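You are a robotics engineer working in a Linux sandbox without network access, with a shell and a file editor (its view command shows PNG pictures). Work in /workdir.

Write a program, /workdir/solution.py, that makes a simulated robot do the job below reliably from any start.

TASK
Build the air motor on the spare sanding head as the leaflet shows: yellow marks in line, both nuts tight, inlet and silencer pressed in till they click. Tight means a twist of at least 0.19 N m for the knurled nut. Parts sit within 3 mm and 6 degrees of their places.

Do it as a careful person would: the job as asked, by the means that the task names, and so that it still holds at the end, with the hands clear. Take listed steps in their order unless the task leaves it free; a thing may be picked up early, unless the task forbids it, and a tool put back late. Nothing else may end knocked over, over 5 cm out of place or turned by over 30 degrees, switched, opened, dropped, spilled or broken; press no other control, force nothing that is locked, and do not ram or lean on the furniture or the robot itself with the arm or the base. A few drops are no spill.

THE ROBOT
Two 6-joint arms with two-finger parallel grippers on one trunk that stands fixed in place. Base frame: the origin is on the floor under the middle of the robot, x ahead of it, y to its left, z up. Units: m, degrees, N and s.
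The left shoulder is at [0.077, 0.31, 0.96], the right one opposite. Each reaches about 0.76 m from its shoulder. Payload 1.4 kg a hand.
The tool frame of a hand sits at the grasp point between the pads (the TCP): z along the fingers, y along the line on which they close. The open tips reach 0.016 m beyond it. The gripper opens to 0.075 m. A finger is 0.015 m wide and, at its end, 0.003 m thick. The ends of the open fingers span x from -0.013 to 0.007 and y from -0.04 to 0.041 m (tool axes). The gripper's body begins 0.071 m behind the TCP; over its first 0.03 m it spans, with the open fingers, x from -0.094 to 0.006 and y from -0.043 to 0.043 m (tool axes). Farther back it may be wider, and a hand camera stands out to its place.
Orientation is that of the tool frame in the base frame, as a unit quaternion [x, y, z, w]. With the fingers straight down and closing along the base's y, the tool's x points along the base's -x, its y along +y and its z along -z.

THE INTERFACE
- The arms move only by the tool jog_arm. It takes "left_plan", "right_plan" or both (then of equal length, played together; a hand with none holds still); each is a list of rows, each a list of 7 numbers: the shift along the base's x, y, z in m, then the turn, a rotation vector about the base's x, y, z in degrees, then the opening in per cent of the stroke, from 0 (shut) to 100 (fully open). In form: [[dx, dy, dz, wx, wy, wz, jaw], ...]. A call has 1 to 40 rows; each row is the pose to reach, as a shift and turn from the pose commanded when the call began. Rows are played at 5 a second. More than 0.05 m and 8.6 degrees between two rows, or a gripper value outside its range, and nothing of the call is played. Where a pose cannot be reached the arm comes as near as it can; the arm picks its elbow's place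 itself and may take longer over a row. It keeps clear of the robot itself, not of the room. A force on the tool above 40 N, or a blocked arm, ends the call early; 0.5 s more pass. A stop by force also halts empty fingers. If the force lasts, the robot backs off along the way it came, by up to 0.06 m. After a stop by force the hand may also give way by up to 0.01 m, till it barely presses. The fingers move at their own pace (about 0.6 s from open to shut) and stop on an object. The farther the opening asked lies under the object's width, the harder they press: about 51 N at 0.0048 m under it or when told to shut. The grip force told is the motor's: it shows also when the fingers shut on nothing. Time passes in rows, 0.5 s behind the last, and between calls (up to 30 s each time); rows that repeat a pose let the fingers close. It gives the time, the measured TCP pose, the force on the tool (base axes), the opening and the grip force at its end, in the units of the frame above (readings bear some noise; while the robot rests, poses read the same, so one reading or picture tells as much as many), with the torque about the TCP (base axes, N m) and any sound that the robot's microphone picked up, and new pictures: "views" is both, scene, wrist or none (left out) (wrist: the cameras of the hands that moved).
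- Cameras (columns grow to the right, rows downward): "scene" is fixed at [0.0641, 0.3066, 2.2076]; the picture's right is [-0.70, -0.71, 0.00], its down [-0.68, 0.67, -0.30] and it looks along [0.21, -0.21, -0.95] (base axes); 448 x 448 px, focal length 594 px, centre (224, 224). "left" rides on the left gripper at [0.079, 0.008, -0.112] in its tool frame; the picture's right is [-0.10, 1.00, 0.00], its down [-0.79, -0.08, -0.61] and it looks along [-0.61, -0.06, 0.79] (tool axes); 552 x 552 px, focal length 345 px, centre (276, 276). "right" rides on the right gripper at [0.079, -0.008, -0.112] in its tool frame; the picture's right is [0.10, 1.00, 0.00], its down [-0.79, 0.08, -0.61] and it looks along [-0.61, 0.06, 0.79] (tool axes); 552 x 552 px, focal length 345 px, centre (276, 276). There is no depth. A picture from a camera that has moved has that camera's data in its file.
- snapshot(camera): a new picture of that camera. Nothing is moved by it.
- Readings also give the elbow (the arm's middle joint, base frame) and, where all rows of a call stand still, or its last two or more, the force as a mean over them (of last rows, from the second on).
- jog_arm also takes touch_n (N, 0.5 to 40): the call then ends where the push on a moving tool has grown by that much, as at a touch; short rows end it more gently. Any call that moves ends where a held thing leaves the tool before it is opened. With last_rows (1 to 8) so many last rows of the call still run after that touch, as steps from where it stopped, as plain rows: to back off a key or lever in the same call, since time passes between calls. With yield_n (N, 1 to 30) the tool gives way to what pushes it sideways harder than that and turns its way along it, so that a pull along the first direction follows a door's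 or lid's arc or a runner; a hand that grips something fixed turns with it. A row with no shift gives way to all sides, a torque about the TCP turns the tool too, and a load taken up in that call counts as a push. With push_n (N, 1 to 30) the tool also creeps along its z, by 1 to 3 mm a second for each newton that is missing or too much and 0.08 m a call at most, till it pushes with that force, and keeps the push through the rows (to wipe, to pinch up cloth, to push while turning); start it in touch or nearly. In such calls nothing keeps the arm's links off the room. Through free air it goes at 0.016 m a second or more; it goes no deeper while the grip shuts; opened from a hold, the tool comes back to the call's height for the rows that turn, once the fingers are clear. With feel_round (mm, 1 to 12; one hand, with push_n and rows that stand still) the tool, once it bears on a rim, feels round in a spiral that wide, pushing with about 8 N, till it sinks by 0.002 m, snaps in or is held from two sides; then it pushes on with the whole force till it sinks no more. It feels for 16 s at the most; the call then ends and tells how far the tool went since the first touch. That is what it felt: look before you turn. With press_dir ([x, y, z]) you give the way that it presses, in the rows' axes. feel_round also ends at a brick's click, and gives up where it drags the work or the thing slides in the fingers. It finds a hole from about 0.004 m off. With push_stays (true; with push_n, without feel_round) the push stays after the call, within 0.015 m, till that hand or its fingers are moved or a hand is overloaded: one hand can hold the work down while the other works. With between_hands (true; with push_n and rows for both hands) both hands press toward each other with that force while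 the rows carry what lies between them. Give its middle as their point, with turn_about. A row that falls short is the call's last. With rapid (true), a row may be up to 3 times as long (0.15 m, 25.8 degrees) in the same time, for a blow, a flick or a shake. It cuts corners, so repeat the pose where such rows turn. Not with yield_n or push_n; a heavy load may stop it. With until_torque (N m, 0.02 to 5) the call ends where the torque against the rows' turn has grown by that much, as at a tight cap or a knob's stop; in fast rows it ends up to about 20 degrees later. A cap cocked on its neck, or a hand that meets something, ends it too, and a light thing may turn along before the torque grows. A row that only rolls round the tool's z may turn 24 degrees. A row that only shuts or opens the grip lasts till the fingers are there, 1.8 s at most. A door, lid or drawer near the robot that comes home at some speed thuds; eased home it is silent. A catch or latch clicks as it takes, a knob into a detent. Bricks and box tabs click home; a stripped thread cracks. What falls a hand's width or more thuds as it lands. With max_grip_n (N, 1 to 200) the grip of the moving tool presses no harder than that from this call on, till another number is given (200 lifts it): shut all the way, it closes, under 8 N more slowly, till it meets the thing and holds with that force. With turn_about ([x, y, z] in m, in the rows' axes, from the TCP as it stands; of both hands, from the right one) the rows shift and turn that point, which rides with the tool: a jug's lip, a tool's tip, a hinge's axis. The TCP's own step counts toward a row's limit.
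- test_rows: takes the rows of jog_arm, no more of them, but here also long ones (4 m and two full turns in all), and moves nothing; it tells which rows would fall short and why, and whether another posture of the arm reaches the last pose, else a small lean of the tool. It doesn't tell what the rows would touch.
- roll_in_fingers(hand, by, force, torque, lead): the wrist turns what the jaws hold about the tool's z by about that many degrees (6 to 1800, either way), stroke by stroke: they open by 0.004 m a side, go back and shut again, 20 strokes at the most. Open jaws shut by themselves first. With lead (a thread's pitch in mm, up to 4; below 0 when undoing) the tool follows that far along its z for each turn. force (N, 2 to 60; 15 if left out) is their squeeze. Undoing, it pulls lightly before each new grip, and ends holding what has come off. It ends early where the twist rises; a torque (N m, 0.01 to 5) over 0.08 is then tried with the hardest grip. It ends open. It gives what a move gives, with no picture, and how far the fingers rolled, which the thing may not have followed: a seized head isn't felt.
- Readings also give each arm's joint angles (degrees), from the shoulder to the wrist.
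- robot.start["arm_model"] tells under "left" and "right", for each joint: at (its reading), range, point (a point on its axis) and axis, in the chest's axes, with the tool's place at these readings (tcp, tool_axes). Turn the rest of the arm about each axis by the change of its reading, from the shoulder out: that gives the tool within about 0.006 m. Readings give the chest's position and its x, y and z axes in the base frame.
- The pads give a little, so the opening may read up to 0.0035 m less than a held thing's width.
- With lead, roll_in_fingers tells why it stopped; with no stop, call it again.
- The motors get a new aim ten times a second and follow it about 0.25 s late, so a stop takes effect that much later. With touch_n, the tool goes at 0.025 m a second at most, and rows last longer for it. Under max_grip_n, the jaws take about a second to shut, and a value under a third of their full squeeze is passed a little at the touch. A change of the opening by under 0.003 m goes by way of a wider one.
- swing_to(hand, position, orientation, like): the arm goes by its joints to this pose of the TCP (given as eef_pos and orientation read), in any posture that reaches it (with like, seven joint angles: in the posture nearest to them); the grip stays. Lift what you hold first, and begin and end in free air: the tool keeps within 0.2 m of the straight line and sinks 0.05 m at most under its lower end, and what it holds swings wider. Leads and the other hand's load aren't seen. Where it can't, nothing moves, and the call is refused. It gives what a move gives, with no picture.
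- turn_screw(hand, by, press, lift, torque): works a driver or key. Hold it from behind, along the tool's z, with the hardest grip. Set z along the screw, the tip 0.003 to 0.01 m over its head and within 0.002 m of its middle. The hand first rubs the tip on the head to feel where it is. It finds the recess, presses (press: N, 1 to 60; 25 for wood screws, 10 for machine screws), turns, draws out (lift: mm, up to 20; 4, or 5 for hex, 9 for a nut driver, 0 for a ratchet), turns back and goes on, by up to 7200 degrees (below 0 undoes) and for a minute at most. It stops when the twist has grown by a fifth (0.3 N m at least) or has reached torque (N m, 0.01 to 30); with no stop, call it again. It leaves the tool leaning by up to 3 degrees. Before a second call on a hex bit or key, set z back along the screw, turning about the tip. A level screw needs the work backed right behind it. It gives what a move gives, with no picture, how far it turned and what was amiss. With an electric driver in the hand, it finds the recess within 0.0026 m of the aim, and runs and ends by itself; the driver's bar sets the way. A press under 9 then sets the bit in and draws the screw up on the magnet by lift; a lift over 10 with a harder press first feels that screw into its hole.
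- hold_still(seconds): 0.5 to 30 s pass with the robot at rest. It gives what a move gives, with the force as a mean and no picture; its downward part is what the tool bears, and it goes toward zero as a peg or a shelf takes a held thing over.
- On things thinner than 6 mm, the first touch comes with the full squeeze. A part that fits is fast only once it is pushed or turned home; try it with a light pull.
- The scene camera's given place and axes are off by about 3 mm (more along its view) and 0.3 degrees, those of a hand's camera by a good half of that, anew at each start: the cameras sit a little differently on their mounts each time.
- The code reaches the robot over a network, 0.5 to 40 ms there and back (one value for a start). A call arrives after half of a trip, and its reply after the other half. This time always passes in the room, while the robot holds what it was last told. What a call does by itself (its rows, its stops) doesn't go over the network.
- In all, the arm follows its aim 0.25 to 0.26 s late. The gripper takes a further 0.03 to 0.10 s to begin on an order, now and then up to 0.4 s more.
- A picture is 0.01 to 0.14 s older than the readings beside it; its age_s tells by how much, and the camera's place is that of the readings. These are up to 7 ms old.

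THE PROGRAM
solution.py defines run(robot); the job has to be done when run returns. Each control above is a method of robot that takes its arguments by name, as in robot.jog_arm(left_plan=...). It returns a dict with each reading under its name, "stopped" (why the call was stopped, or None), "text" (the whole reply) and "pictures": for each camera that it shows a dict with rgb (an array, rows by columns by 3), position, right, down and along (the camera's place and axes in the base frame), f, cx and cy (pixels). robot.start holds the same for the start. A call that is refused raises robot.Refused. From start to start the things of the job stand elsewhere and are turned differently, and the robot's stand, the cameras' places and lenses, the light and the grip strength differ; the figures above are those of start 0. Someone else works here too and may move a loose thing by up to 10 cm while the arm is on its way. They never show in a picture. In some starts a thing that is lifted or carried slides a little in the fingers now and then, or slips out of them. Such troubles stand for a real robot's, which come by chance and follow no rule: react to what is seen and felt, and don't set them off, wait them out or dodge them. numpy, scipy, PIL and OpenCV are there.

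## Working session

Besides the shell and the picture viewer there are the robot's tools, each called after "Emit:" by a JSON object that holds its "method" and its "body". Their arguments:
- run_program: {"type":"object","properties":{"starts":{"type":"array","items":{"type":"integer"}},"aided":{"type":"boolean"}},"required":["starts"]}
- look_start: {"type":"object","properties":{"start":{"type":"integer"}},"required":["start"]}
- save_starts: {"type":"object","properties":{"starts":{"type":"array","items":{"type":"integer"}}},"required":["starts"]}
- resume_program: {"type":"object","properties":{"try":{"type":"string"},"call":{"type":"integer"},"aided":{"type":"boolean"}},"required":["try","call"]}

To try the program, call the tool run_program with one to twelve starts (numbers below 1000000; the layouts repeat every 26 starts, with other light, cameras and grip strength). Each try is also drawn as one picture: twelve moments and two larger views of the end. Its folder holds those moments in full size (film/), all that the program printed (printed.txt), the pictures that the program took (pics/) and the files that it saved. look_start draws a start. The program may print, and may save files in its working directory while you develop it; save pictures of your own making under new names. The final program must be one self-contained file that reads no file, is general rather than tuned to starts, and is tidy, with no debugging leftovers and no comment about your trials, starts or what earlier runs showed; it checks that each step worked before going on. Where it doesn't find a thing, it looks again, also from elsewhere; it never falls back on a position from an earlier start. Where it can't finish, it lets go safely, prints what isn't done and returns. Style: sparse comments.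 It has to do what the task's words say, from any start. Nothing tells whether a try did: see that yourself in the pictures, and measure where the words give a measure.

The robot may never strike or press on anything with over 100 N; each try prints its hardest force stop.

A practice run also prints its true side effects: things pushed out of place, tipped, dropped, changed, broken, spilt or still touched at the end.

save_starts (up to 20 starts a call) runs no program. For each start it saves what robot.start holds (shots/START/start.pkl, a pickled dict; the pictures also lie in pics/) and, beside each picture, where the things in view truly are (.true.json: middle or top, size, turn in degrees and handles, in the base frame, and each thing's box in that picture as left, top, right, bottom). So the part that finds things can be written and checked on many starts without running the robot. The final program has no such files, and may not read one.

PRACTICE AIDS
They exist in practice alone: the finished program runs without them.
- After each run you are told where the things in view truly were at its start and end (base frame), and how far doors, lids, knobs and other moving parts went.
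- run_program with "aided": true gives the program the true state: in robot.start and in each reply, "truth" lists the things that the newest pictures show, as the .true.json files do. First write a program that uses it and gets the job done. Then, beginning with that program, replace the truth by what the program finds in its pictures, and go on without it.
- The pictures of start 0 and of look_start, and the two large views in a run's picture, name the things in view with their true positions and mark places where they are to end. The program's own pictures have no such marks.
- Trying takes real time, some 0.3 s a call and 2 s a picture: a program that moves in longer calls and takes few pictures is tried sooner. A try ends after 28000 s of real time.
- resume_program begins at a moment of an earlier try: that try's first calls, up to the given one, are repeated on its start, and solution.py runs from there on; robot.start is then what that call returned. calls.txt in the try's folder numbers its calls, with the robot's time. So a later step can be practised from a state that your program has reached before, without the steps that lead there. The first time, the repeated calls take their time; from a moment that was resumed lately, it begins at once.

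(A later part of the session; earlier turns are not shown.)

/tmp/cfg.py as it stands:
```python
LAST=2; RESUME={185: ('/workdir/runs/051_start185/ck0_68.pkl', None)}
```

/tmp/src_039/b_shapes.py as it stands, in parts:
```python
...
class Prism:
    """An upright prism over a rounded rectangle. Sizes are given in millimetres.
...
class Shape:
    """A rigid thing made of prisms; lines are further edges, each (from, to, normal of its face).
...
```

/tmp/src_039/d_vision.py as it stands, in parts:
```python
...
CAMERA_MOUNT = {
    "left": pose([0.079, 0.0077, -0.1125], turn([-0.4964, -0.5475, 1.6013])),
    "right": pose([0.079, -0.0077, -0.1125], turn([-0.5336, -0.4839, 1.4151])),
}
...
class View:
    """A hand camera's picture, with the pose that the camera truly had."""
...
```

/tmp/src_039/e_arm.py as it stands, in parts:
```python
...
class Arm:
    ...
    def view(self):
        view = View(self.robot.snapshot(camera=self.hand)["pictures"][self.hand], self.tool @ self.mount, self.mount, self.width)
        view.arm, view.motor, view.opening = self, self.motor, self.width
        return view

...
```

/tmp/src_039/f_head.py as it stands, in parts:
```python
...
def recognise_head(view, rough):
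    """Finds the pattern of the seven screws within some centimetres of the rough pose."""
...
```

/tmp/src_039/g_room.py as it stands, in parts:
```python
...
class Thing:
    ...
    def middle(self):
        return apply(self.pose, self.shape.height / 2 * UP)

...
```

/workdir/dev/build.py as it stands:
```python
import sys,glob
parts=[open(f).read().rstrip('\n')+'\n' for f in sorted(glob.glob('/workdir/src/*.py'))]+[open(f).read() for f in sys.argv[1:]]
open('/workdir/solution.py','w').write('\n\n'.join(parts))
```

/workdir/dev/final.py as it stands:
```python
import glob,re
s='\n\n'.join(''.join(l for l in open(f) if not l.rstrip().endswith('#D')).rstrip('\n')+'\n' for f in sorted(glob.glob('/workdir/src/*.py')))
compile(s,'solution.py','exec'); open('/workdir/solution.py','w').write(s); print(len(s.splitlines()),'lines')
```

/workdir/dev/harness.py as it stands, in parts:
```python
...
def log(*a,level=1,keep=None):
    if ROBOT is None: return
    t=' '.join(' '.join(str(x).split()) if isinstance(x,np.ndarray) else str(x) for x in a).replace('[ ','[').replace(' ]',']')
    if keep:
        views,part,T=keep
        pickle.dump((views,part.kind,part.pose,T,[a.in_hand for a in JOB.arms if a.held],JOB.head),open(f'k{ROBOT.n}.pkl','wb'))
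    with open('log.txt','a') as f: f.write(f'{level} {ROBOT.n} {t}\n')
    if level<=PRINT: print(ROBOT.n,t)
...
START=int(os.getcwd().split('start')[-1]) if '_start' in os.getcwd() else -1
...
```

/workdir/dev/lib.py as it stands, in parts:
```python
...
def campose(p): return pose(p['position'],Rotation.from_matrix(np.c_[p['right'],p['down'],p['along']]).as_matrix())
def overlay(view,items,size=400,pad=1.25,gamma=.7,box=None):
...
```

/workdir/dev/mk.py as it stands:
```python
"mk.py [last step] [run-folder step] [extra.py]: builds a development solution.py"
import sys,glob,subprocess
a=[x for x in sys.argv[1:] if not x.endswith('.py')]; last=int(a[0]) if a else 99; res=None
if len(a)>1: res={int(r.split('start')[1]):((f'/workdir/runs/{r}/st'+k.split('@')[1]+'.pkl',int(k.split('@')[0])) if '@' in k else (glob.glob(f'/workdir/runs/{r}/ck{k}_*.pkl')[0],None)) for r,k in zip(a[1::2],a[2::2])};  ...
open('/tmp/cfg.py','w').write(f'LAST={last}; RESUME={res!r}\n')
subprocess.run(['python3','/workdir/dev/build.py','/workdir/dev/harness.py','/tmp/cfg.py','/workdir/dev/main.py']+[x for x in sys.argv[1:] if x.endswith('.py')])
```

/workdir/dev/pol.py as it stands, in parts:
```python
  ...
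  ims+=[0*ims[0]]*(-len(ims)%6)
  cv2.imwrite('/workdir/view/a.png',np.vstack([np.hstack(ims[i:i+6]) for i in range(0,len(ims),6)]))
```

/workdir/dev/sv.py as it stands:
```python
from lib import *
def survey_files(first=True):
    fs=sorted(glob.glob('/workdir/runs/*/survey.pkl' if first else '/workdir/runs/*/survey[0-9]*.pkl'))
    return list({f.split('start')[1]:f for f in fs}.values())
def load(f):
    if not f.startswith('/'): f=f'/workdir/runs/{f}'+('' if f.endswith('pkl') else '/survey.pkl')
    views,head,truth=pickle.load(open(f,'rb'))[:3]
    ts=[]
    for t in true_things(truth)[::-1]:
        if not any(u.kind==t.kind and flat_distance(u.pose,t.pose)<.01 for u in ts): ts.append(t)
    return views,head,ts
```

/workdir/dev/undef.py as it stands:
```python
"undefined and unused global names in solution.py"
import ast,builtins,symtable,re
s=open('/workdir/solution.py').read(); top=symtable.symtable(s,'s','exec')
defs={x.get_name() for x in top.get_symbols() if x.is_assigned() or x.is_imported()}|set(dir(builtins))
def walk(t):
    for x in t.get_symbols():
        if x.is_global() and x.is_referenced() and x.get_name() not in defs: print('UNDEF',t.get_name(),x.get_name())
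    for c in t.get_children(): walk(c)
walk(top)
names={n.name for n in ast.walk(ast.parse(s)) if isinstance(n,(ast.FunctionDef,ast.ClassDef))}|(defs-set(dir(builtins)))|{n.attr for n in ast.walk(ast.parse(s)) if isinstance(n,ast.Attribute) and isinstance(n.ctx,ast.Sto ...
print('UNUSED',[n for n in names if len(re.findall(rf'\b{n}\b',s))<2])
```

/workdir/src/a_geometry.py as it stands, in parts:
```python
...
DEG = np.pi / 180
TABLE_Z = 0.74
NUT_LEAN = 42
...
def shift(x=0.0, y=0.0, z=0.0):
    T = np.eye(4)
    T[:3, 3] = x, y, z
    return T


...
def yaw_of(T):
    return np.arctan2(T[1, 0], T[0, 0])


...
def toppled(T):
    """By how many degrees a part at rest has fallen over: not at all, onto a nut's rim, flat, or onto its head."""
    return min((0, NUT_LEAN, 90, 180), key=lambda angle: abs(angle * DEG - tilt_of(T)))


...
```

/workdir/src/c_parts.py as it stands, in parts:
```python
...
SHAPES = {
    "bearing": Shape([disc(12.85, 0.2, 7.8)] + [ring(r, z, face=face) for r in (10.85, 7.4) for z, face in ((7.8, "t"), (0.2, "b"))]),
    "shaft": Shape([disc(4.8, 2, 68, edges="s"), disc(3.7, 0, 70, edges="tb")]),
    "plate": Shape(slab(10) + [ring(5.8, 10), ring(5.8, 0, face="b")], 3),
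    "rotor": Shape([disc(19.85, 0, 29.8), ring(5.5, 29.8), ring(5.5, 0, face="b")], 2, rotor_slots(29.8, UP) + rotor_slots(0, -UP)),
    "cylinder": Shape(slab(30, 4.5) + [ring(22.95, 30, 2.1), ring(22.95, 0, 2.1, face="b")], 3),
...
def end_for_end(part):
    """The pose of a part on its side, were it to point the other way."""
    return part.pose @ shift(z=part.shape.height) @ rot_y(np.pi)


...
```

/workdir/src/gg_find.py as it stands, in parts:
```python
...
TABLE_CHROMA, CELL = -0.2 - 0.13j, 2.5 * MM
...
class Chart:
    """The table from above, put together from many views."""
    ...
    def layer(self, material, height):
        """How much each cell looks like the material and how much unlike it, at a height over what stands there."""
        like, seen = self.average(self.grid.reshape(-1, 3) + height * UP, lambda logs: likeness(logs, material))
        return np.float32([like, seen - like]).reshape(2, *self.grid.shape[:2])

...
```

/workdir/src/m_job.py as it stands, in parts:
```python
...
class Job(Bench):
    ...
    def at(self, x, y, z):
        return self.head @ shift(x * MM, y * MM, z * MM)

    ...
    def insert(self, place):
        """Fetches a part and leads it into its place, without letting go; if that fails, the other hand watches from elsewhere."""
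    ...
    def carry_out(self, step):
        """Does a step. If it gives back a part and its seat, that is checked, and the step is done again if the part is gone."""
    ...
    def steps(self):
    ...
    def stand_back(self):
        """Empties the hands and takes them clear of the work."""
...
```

```bash
cd /workdir/dev
python3 - <<'E'
import glob,os
for s,p in ((195,833),(198,917)):
    pics=sorted(int(os.path.basename(f).split('_')[0]) for f in glob.glob(f'/workdir/runs/053_start{s}/pics/*.png')); pics=[x for x in pics if x]
    calls=[l.split() for l in open(f'/workdir/runs/053_start{s}/calls.txt')]; sn=[c[0] for c in calls if c[-1]=='snapshot']
    print(len(pics),len(sn),sn[pics.index(p)])
E
cat > /tmp/exp.py <<'E'
_stock=Job.take_stock
def _first(J,views=()):
    Job.take_stock=_stock
    parts=[('bearing',0,0,62),('shaft',0,0,58),('plate',0,0,70),('rotor',0,0,80),('cylinder',0,0,80),('plate',0,0,110),('bearing',0,0,120),('cover',0,0,120),('washer',0,36,136),('washer',0,-36,136),('nut',0,36,138)]+[('vane',10,0,80)]*5
    if START==198: parts+=[('nut',0,-36,138),('inlet',-16,0,137)]
    J.things+=[Thing(k,J.at(x,y,z),built=True) for k,x,y,z in parts]
    _stock(J,views)
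Job.take_stock=_first
def experiment(J):
    kind='silencer' if START==198 else 'nut'
    t=[t for t in J.things if t.kind==kind and not t.built][0]
    print('survey says',kind,t.middle.round(3),toppled(t.pose),round(yaw_of(t.pose)/DEG))
    t.pose=end_for_end(t) if START==198 else shift(*t.middle[:2],TABLE_Z)
    for i,step in list(enumerate(J.steps().values()))[20 if START==198 else 17:]:
        pickle.dump((J,i),open(f'ck{i}_{ROBOT.n}.pkl','wb')); log('STEP',i,level=0); J.carry_out(step)
    J.stand_back(); print('done')
E
python3 mk.py 21 /tmp/exp.py; python3 undef.py
```

```text
748 748 777
292 292 859
UNDEF log JOB
UNDEF dump_state JOB
UNDEF run JOB
UNUSED ['extra', '__setstate__', '__getattr__', 'KEEP', 'true_things']
```

Emit:
{"method": "resume_program", "body": {"try": "053_start195", "call": 778}}

```text
start 195: the program crashed; ended at 1479 s after 35 calls; force stops 0; side effects: none; picture: runs/054_start195/film.png
truly, at the start (base frame, m): ball bearing middle [0.387, 0.177, 0.744], turned 68.0 degrees; ball bearing middle [0.29, -0.044, 0.744], turned 87.0 degrees; motor shaft middle [0.573, 0.298, 0.781], turned -110.0 degrees; end plate middle [0.288, -0.135, 0.745], turned -13.0 degrees; end plate middle [0.299, -0.266, 0.745], turned -125.0 degrees; rotor middle [0.492, 0.203, 0.755], turned -8.0 degrees; motor cylinder middle [0.328, 0.379, 0.755], turned -4.0 degrees; vane middle [0.492, 0.38, 0.761], turned -110.0 degrees; vane middle [0.522, 0.369, 0.761], turned -110.0 degrees; vane middle [0.553, 0.358, 0.761], turned -110.0 degrees; vane middle [0.583, 0.347, 0.761], turned -110.0 degrees; vane middle [0.613, 0.336, 0.761], turned -110.0 degrees; motor cover middle [0.505, -0.198, 0.754], turned 87.0 degrees;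 washer middle [0.407, -0.315, 0.757], turned -90.0 degrees; washer middle [0.407, -0.359, 0.757], turned -90.0 degrees; knurled nut middle [0.435, -0.482, 0.749], turned 16.0 degrees
truly, at the end (base frame, m): end plate middle [0.44, -0.001, 0.855], turned 91.0 degrees; end plate middle [0.44, -0.002, 0.815], turned -90.0 degrees; motor cylinder middle [0.44, -0.001, 0.835], turned -90.0 degrees; motor cover middle [0.44, -0.001, 0.873], turned -91.0 degrees; washer middle [0.44, -0.037, 0.877], turned -50.0 degrees; knurled nut middle [0.336, -0.304, 0.749], turned -92.0 degrees; knurled nut middle [0.44, 0.034, 0.886], turned 77.0 degrees; air inlet middle [0.474, -0.397, 0.762], turned -95.0 degrees; silencer middle [0.285, -0.358, 0.748], turned -9.0 degrees; parts board middle [0.476, -0.337, 0.75], turned -90.0 degrees; vane block middle [0.544, 0.336, 0.754], turned -110.0 degrees
Traceback (most recent call last):
  File "solution.py", line 2875, in run
    ROBOT=Counted(robot); JOB=Job(ROBOT); JOB.survey(); first=0
                                          ~~~~~~~~~~^^
  File "solution.py", line 2320, in survey
    views, self.head = calibrate_on_head(left, *rough_head(left), spread(60, 0, 0, 6))
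                       ~~~~~~~~~~~~~~~~~^^^^^^^^^^^^^^^^^^^^^^^^^^^^^^^^^^^^^^^^^^^^^^
  File "solution.py", line 1559, in calibrate_on_head
    raise Failure(f"the {arm.hand} camera did not make out the head")
sol.Failure: the left camera did not make out the head
```

Emit:
{"method": "resume_program", "body": {"try": "053_start198", "call": 857}}

```text
start 198: the program crashed; ended at 1644 s after 35 calls; force stops 0; side effects: none; picture: runs/055_start198/film.png
truly, at the start (base frame, m): ball bearing middle [0.307, -0.058, 0.744], turned -10.0 degrees; ball bearing middle [0.349, -0.408, 0.744], turned -39.0 degrees; motor shaft middle [0.625, 0.279, 0.781], turned -90.0 degrees; end plate middle [0.315, 0.035, 0.745], turned 8.0 degrees; end plate middle [0.352, -0.289, 0.745], turned 16.0 degrees; rotor middle [0.617, 0.151, 0.755], turned 171.0 degrees; motor cylinder middle [0.524, 0.163, 0.755], turned 68.0 degrees; vane middle [0.521, 0.328, 0.761], turned -90.0 degrees; vane middle [0.553, 0.328, 0.761], turned -90.0 degrees; vane middle [0.585, 0.328, 0.761], turned -90.0 degrees; vane middle [0.617, 0.328, 0.761], turned -90.0 degrees; vane middle [0.649, 0.328, 0.761], turned -90.0 degrees; motor cover middle [0.492, -0.224, 0.754], turned -1.0 degrees; washer middle [0.47, -0.382, 0.757], turned -86.0 degrees; washer middle [0.473, -0.426, 0.757], turned -86.0 degrees; knurled nut middle [0.306, -0.187, 0.749], turned 112.0 degrees
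truly, at the end (base frame, m): end plate middle [0.49, -0.052, 0.855], turned -90.0 degrees; end plate middle [0.49, -0.051, 0.815], turned 90.0 degrees; motor cylinder middle [0.49, -0.052, 0.835], turned -90.0 degrees; motor cover middle [0.49, -0.052, 0.873], turned -90.0 degrees; knurled nut middle [0.49, -0.088, 0.886], turned 46.0 degrees; knurled nut middle [0.49, -0.016, 0.886], turned 32.0 degrees; air inlet middle [0.473, -0.052, 0.899], turned 146.0 degrees; silencer middle [0.674, -0.404, 0.748], turned -87.0 degrees; parts board middle [0.539, -0.399, 0.75], turned -86.0 degrees; vane block middle [0.583, 0.306, 0.754], turned -90.0 degrees
Traceback (most recent call last):
  File "solution.py", line 2875, in run
    ROBOT=Counted(robot); JOB=Job(ROBOT); JOB.survey(); first=0
                                          ~~~~~~~~~~^^
  File "solution.py", line 2320, in survey
    views, self.head = calibrate_on_head(left, *rough_head(left), spread(60, 0, 0, 6))
                       ~~~~~~~~~~~~~~~~~^^^^^^^^^^^^^^^^^^^^^^^^^^^^^^^^^^^^^^^^^^^^^^
  File "solution.py", line 1559, in calibrate_on_head
    raise Failure(f"the {arm.hand} camera did not make out the head")
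sol.Failure: the left camera did not make out the head
```

```bash
cd /workdir; for d in runs/05[45]_*; do echo $d; grep -E '^(0|-1) ' $d/log.txt | cut -c1-200; done
```

```text
runs/054_start195
runs/055_start198grep: runs/054_start195/log.txt: No such file or directory
grep: runs/055_start198/log.txt: No such file or directory
```

```bash
cd /workdir/dev; sed -n 25,90p ../src/f_head.py; grep -n "^def screens" -A10 ../src/*.py
```

```text
    rim = 4 * MM * np.array([[1, 0, 0], [-1, 0, 0], [0, 1, 0], [0, -1, 0]])
    eye, marks = apply(inv(head), view.camera[:3, 3]), []
    for screw in SCREWS:
        if not view.shows(apply(head, screw + rim)).all() or HEAD.hides(eye, screw + rim, 0).any():
            continue
        flat = sample(view.tones, view.project(apply(head, screw + patch))).mean(2)
        match = np.nan_to_num(cv2.matchTemplate(flat, template, cv2.TM_CCOEFF_NORMED, mask=inside), posinf=0, neginf=0)
        v, u = np.unravel_index(match.argmax(), match.shape)
        if match[v, u] > 0.7 and 0 < min(u, v) and max(u, v) < 2 * margin:
            du, dv = ((a - c) / (2 * min(a + c - 2 * b, -1e-6)) for a, b, c in (match[v, u - 1:u + 2], match[v - 1:v + 2, u]))
            marks.append((screw, view.project(apply(head, screw + 0.25 * MM * np.array([u + du - margin, v + dv - margin, 0])))))
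    return marks


def head_from_marks(view, head, marks):
    points, pixels = (np.array(column) for column in zip(*marks))
    freedom, x, guess = spread(40, 20, 4, 4), np.zeros(6), head
    for _ in range(4):
        J = pixel_jacobian(view, apply(head, points), head[:3, 3]).reshape(-1, 6) @ freedom
        error = (pixels - view.project(apply(head, points))).ravel()
        x = x + np.linalg.solve(J.T @ J + np.eye(6), J.T @ error - x)
        head = nudged(guess, freedom @ x)
    return head


def follow_head(view, head):
    """Fits the head where it shows within a few millimetres of the given pose."""
    marks = screw_marks(view, head, 4)
    if len(marks) < 3:
        return None
    fit = Fit([view], HEAD, head_from_marks(view, head, marks), spread(5, 5, 2, 2), (4, 3), marks=marks)
    marks = screw_marks(view, fit.pose, 1.5)
    fit = Fit([view], HEAD, fit.pose, spread(5, 5, 2, 2), (2, 1.5), marks=marks)
    return fit if len(marks) >= 3 and fit.support > 0.7 else None


def recognise_head(view, rough):
    """Finds the pattern of the seven screws within some centimetres of the rough pose."""
    spots = dark_spots(view)
    spots = spots[norm(view.on_level(spots, TABLE_Z + 0.03) - rough[:3, 3]) < 0.19][:50]
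    if len(spots) < 3:
        return None
    guesses = []
    for i, j in itertools.combinations(range(len(SCREWS)), 2):
        a, b = (view.on_level(spots, TABLE_Z + SCREWS[k, 2])[:, :2] @ [1, 1j] for k in (i, j))
        first, second = SCREWS[[i, j], :2] @ [1, 1j]
        ratio = (b[None] - a[:, None]) / (second - first)
        for m, n in zip(*np.nonzero((np.abs(np.abs(ratio) - 1) < 0.12) & (np.abs(np.angle(ratio)) < 30 * DEG))):
            places = a[m] + ratio[m, n] * (SCREWS[:, :2] @ [1, 1j] - first)
            misses = norm(view.project(np.column_stack([places.real, places.imag, TABLE_Z + SCREWS[:, 2]]))[:, None] - spots)
            middle = places[:4].mean()
            guess = shift(middle.real, middle.imag, TABLE_Z) @ rot_z(np.angle(ratio[m, n]))
            if flat_distance(guess, rough) < 0.06:
                guesses.append((np.exp(-(misses.min(1) / 7) ** 2).sum(), guess, misses))
    for _, guess, misses in sorted(guesses, key=lambda g: -g[0])[:8]:
        head = head_from_marks(view, guess, [(s, spots[m.argmin()]) for s, m in zip(SCREWS, misses) if m.min() < 9])
        fit = follow_head(view, head)
        if fit:
            return fit
    return None
../src/g_room.py:174:def screens(view, subject, things):
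../src/g_room.py-175-    """The shapes and poses of the things that may hide the subject in a view."""
../src/g_room.py-176-    eye = view.camera[:3, 3]
../src/g_room.py-177-    line = eye + np.linspace(0.1, 1, 20)[:, None] * (subject.middle - eye)
../src/g_room.py-178-    return [(t.shape, t.pose) for t in things if t is not subject and t.kind != "leaflet"
../src/g_room.py-179-            and norm(line - t.middle).min() < t.shape.reach + t.shape.height / 2 + subject.shape.reach + 0.02]
```

```bash
cd /workdir/dev; export BG=1; cat > /tmp/p12.py <<'E'
import sys; sys.path.insert(0,'/workdir/dev')
from sv import *
from PIL import Image
for run,h in (('054_start195',(.44,-.001)),('055_start198',(.49,-.052))):
    H=shift(*h,.74); V=[]
    for f in sorted(glob.glob(f'/workdir/runs/{run}/pics/*left.png')):
        p=json.load(open(f[:-4]+'.json')); p['rgb']=np.array(Image.open(f).convert('RGB')); v=View(p,campose(p),CAMERA_MOUNT['left'],.002); v.arm='l'; V.append(v)
    V=V[-16:]
    C=Chart(V[:8]); dark = cv2.GaussianBlur(C.layer("black", 0.04)[0] * C.table, (0, 0), 0.04 / CELL); print(len(V),dark.max(),C.grid[dark==dark.max()][0])
    for scr in (0,1):
        o=[]
        for v in V:
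            v.screens=[(Shape([Prism(45,60,14,60,150)]),H)]*scr; f=recognise_head(v,H); o.append(f and round(float(f.support),2))
        print(o)
E
python3 /tmp/p12.py
```

```text
16 0.64649534 [0.4225 0.01   0.74  ]
[None, 0.88, None, None, None, None, None, None, None, None, None, None, None, None, None, None]
[0.99, 0.97, None, None, None, None, 0.98, None, 0.88, 0.87, 1.0, 0.95, 0.87, 0.86, 1.0, None]
16 0.64324236 [ 0.46 -0.01  0.74]
[None, 0.87, None, None, None, None, None, None, None, None, None, None, None, None, None, None]
[None, 0.98, None, None, None, 0.98, 0.98, None, 0.96, 0.85, 0.81, 0.98, 0.94, None, 0.9, 1.0]
```

```bash
cd /workdir/dev; cat >> /tmp/exp.py <<'E'
_sight=sight_head
def sight_head(arm,view,head):
    H=shift(*{195:(.44,-.001),198:(.49,-.052)}[START],.74)
    view.screens=[(Shape([Prism(45,60,14,60,150)]),H)]
    fit=_sight(arm,view,head if arm.sightings else H); view.screens=[]
    return fit
E
sed -i 's/\[20 if START==198 else 17:\]/[slice(20,21) if START==198 else slice(17,18)]/' /tmp/exp.py; python3 mk.py 21 /tmp/exp.py
```

```text
(no output)
```

Emit:
{"method": "resume_program", "body": {"try": "053_start198", "call": 857}}

```text
start 198: the program ran to its end; ended at 1763 s after 109 calls; force stops 0; side effects: none; picture: runs/056_start198/film.png
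truly, at the start (base frame, m): ball bearing middle [0.307, -0.058, 0.744], turned -10.0 degrees; ball bearing middle [0.349, -0.408, 0.744], turned -39.0 degrees; motor shaft middle [0.625, 0.279, 0.781], turned -90.0 degrees; end plate middle [0.315, 0.035, 0.745], turned 8.0 degrees; end plate middle [0.352, -0.289, 0.745], turned 16.0 degrees; rotor middle [0.617, 0.151, 0.755], turned 171.0 degrees; motor cylinder middle [0.524, 0.163, 0.755], turned 68.0 degrees; vane middle [0.521, 0.328, 0.761], turned -90.0 degrees; vane middle [0.553, 0.328, 0.761], turned -90.0 degrees; vane middle [0.585, 0.328, 0.761], turned -90.0 degrees; vane middle [0.617, 0.328, 0.761], turned -90.0 degrees; vane middle [0.649, 0.328, 0.761], turned -90.0 degrees; motor cover middle [0.492, -0.224, 0.754], turned -1.0 degrees; washer middle [0.47, -0.382, 0.757], turned -86.0 degrees; washer middle [0.473, -0.426, 0.757], turned -86.0 degrees; knurled nut middle [0.306, -0.187, 0.749], turned 112.0 degrees
truly, at the end (base frame, m): end plate middle [0.49, -0.052, 0.855], turned -90.0 degrees; end plate middle [0.49, -0.051, 0.815], turned 90.0 degrees; motor cylinder middle [0.49, -0.052, 0.835], turned -90.0 degrees; motor cover middle [0.49, -0.052, 0.873], turned -90.0 degrees; washer middle [0.49, -0.016, 0.877], turned -51.0 degrees; knurled nut middle [0.49, -0.088, 0.886], turned 46.0 degrees; knurled nut middle [0.49, -0.016, 0.886], turned 32.0 degrees; air inlet middle [0.473, -0.052, 0.899], turned 146.0 degrees; silencer middle [0.506, -0.052, 0.901], turned 49.0 degrees; parts board middle [0.539, -0.399, 0.75], turned -86.0 degrees; vane block middle [0.583, 0.306, 0.754], turned -90.0 degrees
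survey says silencer [ 0.665 -0.408  0.748] 90 90
the silencer lies otherwise than it seemed; trying again
done
```

```bash
cd /workdir; for d in runs/056_*; do echo $d; grep -E '^(0|-1) |push' $d/log.txt | cut -c1-200; done
```

```text
runs/056_start198
0 68 STOCK missing [] [('silencer', 0.83, 90)]
0 68 STEP 20
0 68 DETOUR silencer [0.689 -0.408 0.748] [0.43 -0.24] 90 right 1.12
0 70 TROUBLE the silencer lies otherwise than it seemed
0 70 DETOUR silencer [0.645 -0.407 0.747] [0.42 -0.24] 90 right 1.2
0 85 FETCH silencer [0.415 -0.24 0.746] right 1.41 pitch -25
1 103   push 6 [0.6 -0.3 2.1 0.6 -0.1 -0.3]
0 104 heard: snap
```

Emit:
{"method": "resume_program", "body": {"try": "053_start195", "call": 778}}

```text
start 195: the program ran to its end; ended at 1807 s after 191 calls; force stops 0; side effects: none; picture: runs/057_start195/film.png
truly, at the start (base frame, m): ball bearing middle [0.387, 0.177, 0.744], turned 68.0 degrees; ball bearing middle [0.29, -0.044, 0.744], turned 87.0 degrees; motor shaft middle [0.573, 0.298, 0.781], turned -110.0 degrees; end plate middle [0.288, -0.135, 0.745], turned -13.0 degrees; end plate middle [0.299, -0.266, 0.745], turned -125.0 degrees; rotor middle [0.492, 0.203, 0.755], turned -8.0 degrees; motor cylinder middle [0.328, 0.379, 0.755], turned -4.0 degrees; vane middle [0.492, 0.38, 0.761], turned -110.0 degrees; vane middle [0.522, 0.369, 0.761], turned -110.0 degrees; vane middle [0.553, 0.358, 0.761], turned -110.0 degrees; vane middle [0.583, 0.347, 0.761], turned -110.0 degrees; vane middle [0.613, 0.336, 0.761], turned -110.0 degrees; motor cover middle [0.505, -0.198, 0.754], turned 87.0 degrees; washer middle [0.407, -0.315, 0.757], turned -90.0 degrees; washer middle [0.407, -0.359, 0.757],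 turned -90.0 degrees; knurled nut middle [0.435, -0.482, 0.749], turned 16.0 degrees
truly, at the end (base frame, m): end plate middle [0.44, -0.001, 0.855], turned 91.0 degrees; end plate middle [0.44, -0.002, 0.815], turned -90.0 degrees; motor cylinder middle [0.44, -0.001, 0.835], turned -90.0 degrees; motor cover middle [0.44, -0.001, 0.873], turned -91.0 degrees; washer middle [0.44, -0.037, 0.877], turned -50.0 degrees; washer middle [0.44, 0.034, 0.877], turned -55.0 degrees; knurled nut middle [0.44, -0.038, 0.894], turned -59.0 degrees; knurled nut middle [0.44, 0.034, 0.886], turned 77.0 degrees; air inlet middle [0.474, -0.397, 0.762], turned -95.0 degrees; silencer middle [0.285, -0.358, 0.748], turned -9.0 degrees; parts board middle [0.476, -0.337, 0.75], turned -90.0 degrees; vane block middle [0.544, 0.336, 0.754], turned -110.0 degrees
survey says nut [ 0.335 -0.304  0.749] 180 0
the nut lies otherwise than it seemed; trying again
the nut slipped out of the fingers; trying again
the nut lies otherwise than it seemed; trying again
done
```

```bash
cd /workdir; for d in runs/057_*; do echo $d; grep -E '^(0|-1) |inspect|relocate' $d/log.txt | cut -c1-200; done; python3 dev/final.py; python3 dev/undef.py; wc solution.py; awk 'length>140' solution.py | wc -l; grep -n '#' solution.py | grep -v -- '# ---'
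```

```text
runs/057_start195
0 68 STOCK missing [] [('nut', 1.05, 180), ('silencer', 0.82, 90)]
0 68 STEP 17
0 68 FETCH nut [0.335 -0.304 0.74] right 1.87 pitch 20
2 70   relocate nut [1.6 -0.4 -2.6 0. -0. -0.] 0.68 79
0 70 TROUBLE the nut lies otherwise than it seemed
4 70 Traceback (most recent call last): |   File "solution.py", line 2403, in attempt |     return step() |   File "solution.py", line 2616, in stack |     arm, carried, seat = self.insert(place) |   
0 70 ASIDE nut [0.337 -0.302 0.758] [0.41 -0.21] right 1.93
2 72   relocate nut [-1.6 -1.6 1.5 0. 0. -0.] 0.59 76
2 74   relocate nut [1. 0.4 -0.4 0. 0. -0.] 0.74 76
0 77 STOP stopped in row 10 (right hand): the held thing left the tool; the commanded pose is now the measured one []
0 79 TROUBLE the nut slipped out of the fingers
0 115 STOCK missing [] [('nut', 1.06, 180), ('silencer', 0.79, 90), ('inlet', 0.75, 0)]
0 115 ASIDE nut [0.343 -0.303 0.758] [0.41 -0.21] right 1.89
2 117   relocate nut [1. 1. -1.2 -0. 0. -0.] 0.73 76
2 119   relocate nut [0.2 -0.1 0.6 -0. 0. 0.] 0.71 76
2 121   relocate nut [-0.1 0.1 0. -0. 0. -0.] 0.69 76
0 164 STOCK missing [] [('nut', 0.73, 42), ('silencer', 0.85, 90), ('inlet', 0.78, 0)]
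0 164 FETCH nut [0.414 -0.198 0.745] right 1.94 pitch 0
2 166   relocate nut [2.5 -0.1 0. -0. -0. -0.4] 0.39 75
0 166 TROUBLE the nut lies otherwise than it seemed
4 166 Traceback (most recent call last): |   File "solution.py", line 2403, in attempt |     return step() |   File "solution.py", line 2616, in stack |     arm, carried, seat = self.insert(place) |  
0 166 FETCH nut [0.411 -0.216 0.752] right 1.92 pitch -5
2 168   relocate nut [-0.8 -0.1 0.5 0.1 -0. -0.7] 0.63 93
2 170   relocate nut [0.5 0.3 0.2 -0. -0. 1.6] 0.62 96
2 172   relocate nut [0.2 0.1 0.1 -0. -0. 1.] 0.61 95
1 188   inspect [0.3 -0. 0.1 -0. -0.6 -0.1] 0.63 155
2756 lines
UNUSED ['run']
  2756  18472 142964 solution.py
3
436:# Sections of a finger: z, front x, back x, thickness at the front and at the back.
655:# How far a command can lead a joint before friction yields: unloaded, and more for each N m.
662:# With the elbow straighter than this, the arm is slow to come to rest.
666:# An arm's errors: joint offsets, flex per N m, shift and tilt of its base, shift and turn of its camera.
1038:# Balls round the hand's motor and camera, and coarser ones round its fingers: x, y, z and radius in the tool frame.
1042:# The beam that carries the arms, with the margin that the robot keeps from it: front, half width, bottom and top.
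1220:# Hue (degrees), saturation and lightness over the table's: the range of each.
1228:# How many there are of each, its material, the height (mm) at which it is looked for, and how telling its colour is.
1241:# Where a part bears its yellow mark or its lettering.
1243:# Round, bright spots that are no washers.
1456:# Tool poses of the left hand high over the table: x, y, z, yaw and pitch. The right hand mirrors them.
1594:        # The edges of a nut's upturned collar are faint, black on black.
1707:# width and height of the fingertips (mm), squeeze (N), weight (N), angle after which the part looks the same (degrees)
2267:# Rounds of putting a part in: the radii of the rubs and the doubt about the part's pose that is put up with (mm).
```

```bash
cd /workdir/dev; export BG=1; python3 - <<'E'
from sv import *
ims=[]
for f in sorted(glob.glob('/workdir/runs/057_start195/k1[6-9]*.pkl')):
    views,kind,P,T,*_=pickle.load(open(f,'rb'))
    for v in views:
        im=overlay(v,[(SHAPES[kind],T)],230,1.6,gamma=.5); cv2.putText(im,f[-7:-4],(2,12),0,.45,(0,0,255)); ims.append(im)
ims+=[0*ims[0]]*(-len(ims)%6)
cv2.imwrite('/workdir/view/a.png',np.vstack([np.hstack(ims[i:i+6]) for i in range(0,len(ims),6)]))
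E
```

```text
(no output)
```

View /workdir/view/a.png

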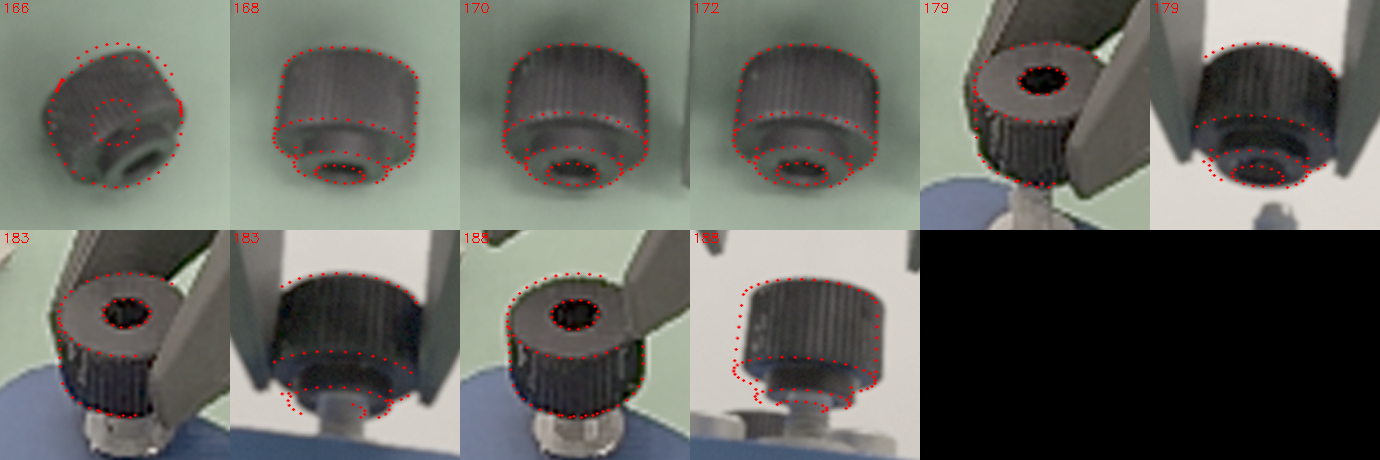

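```bash
cd /workdir; cp solution.py dev/final_058.py.txt; grep -c "log(" solution.py; grep -n "pickle\|open(" solution.py
```

```text
4
```

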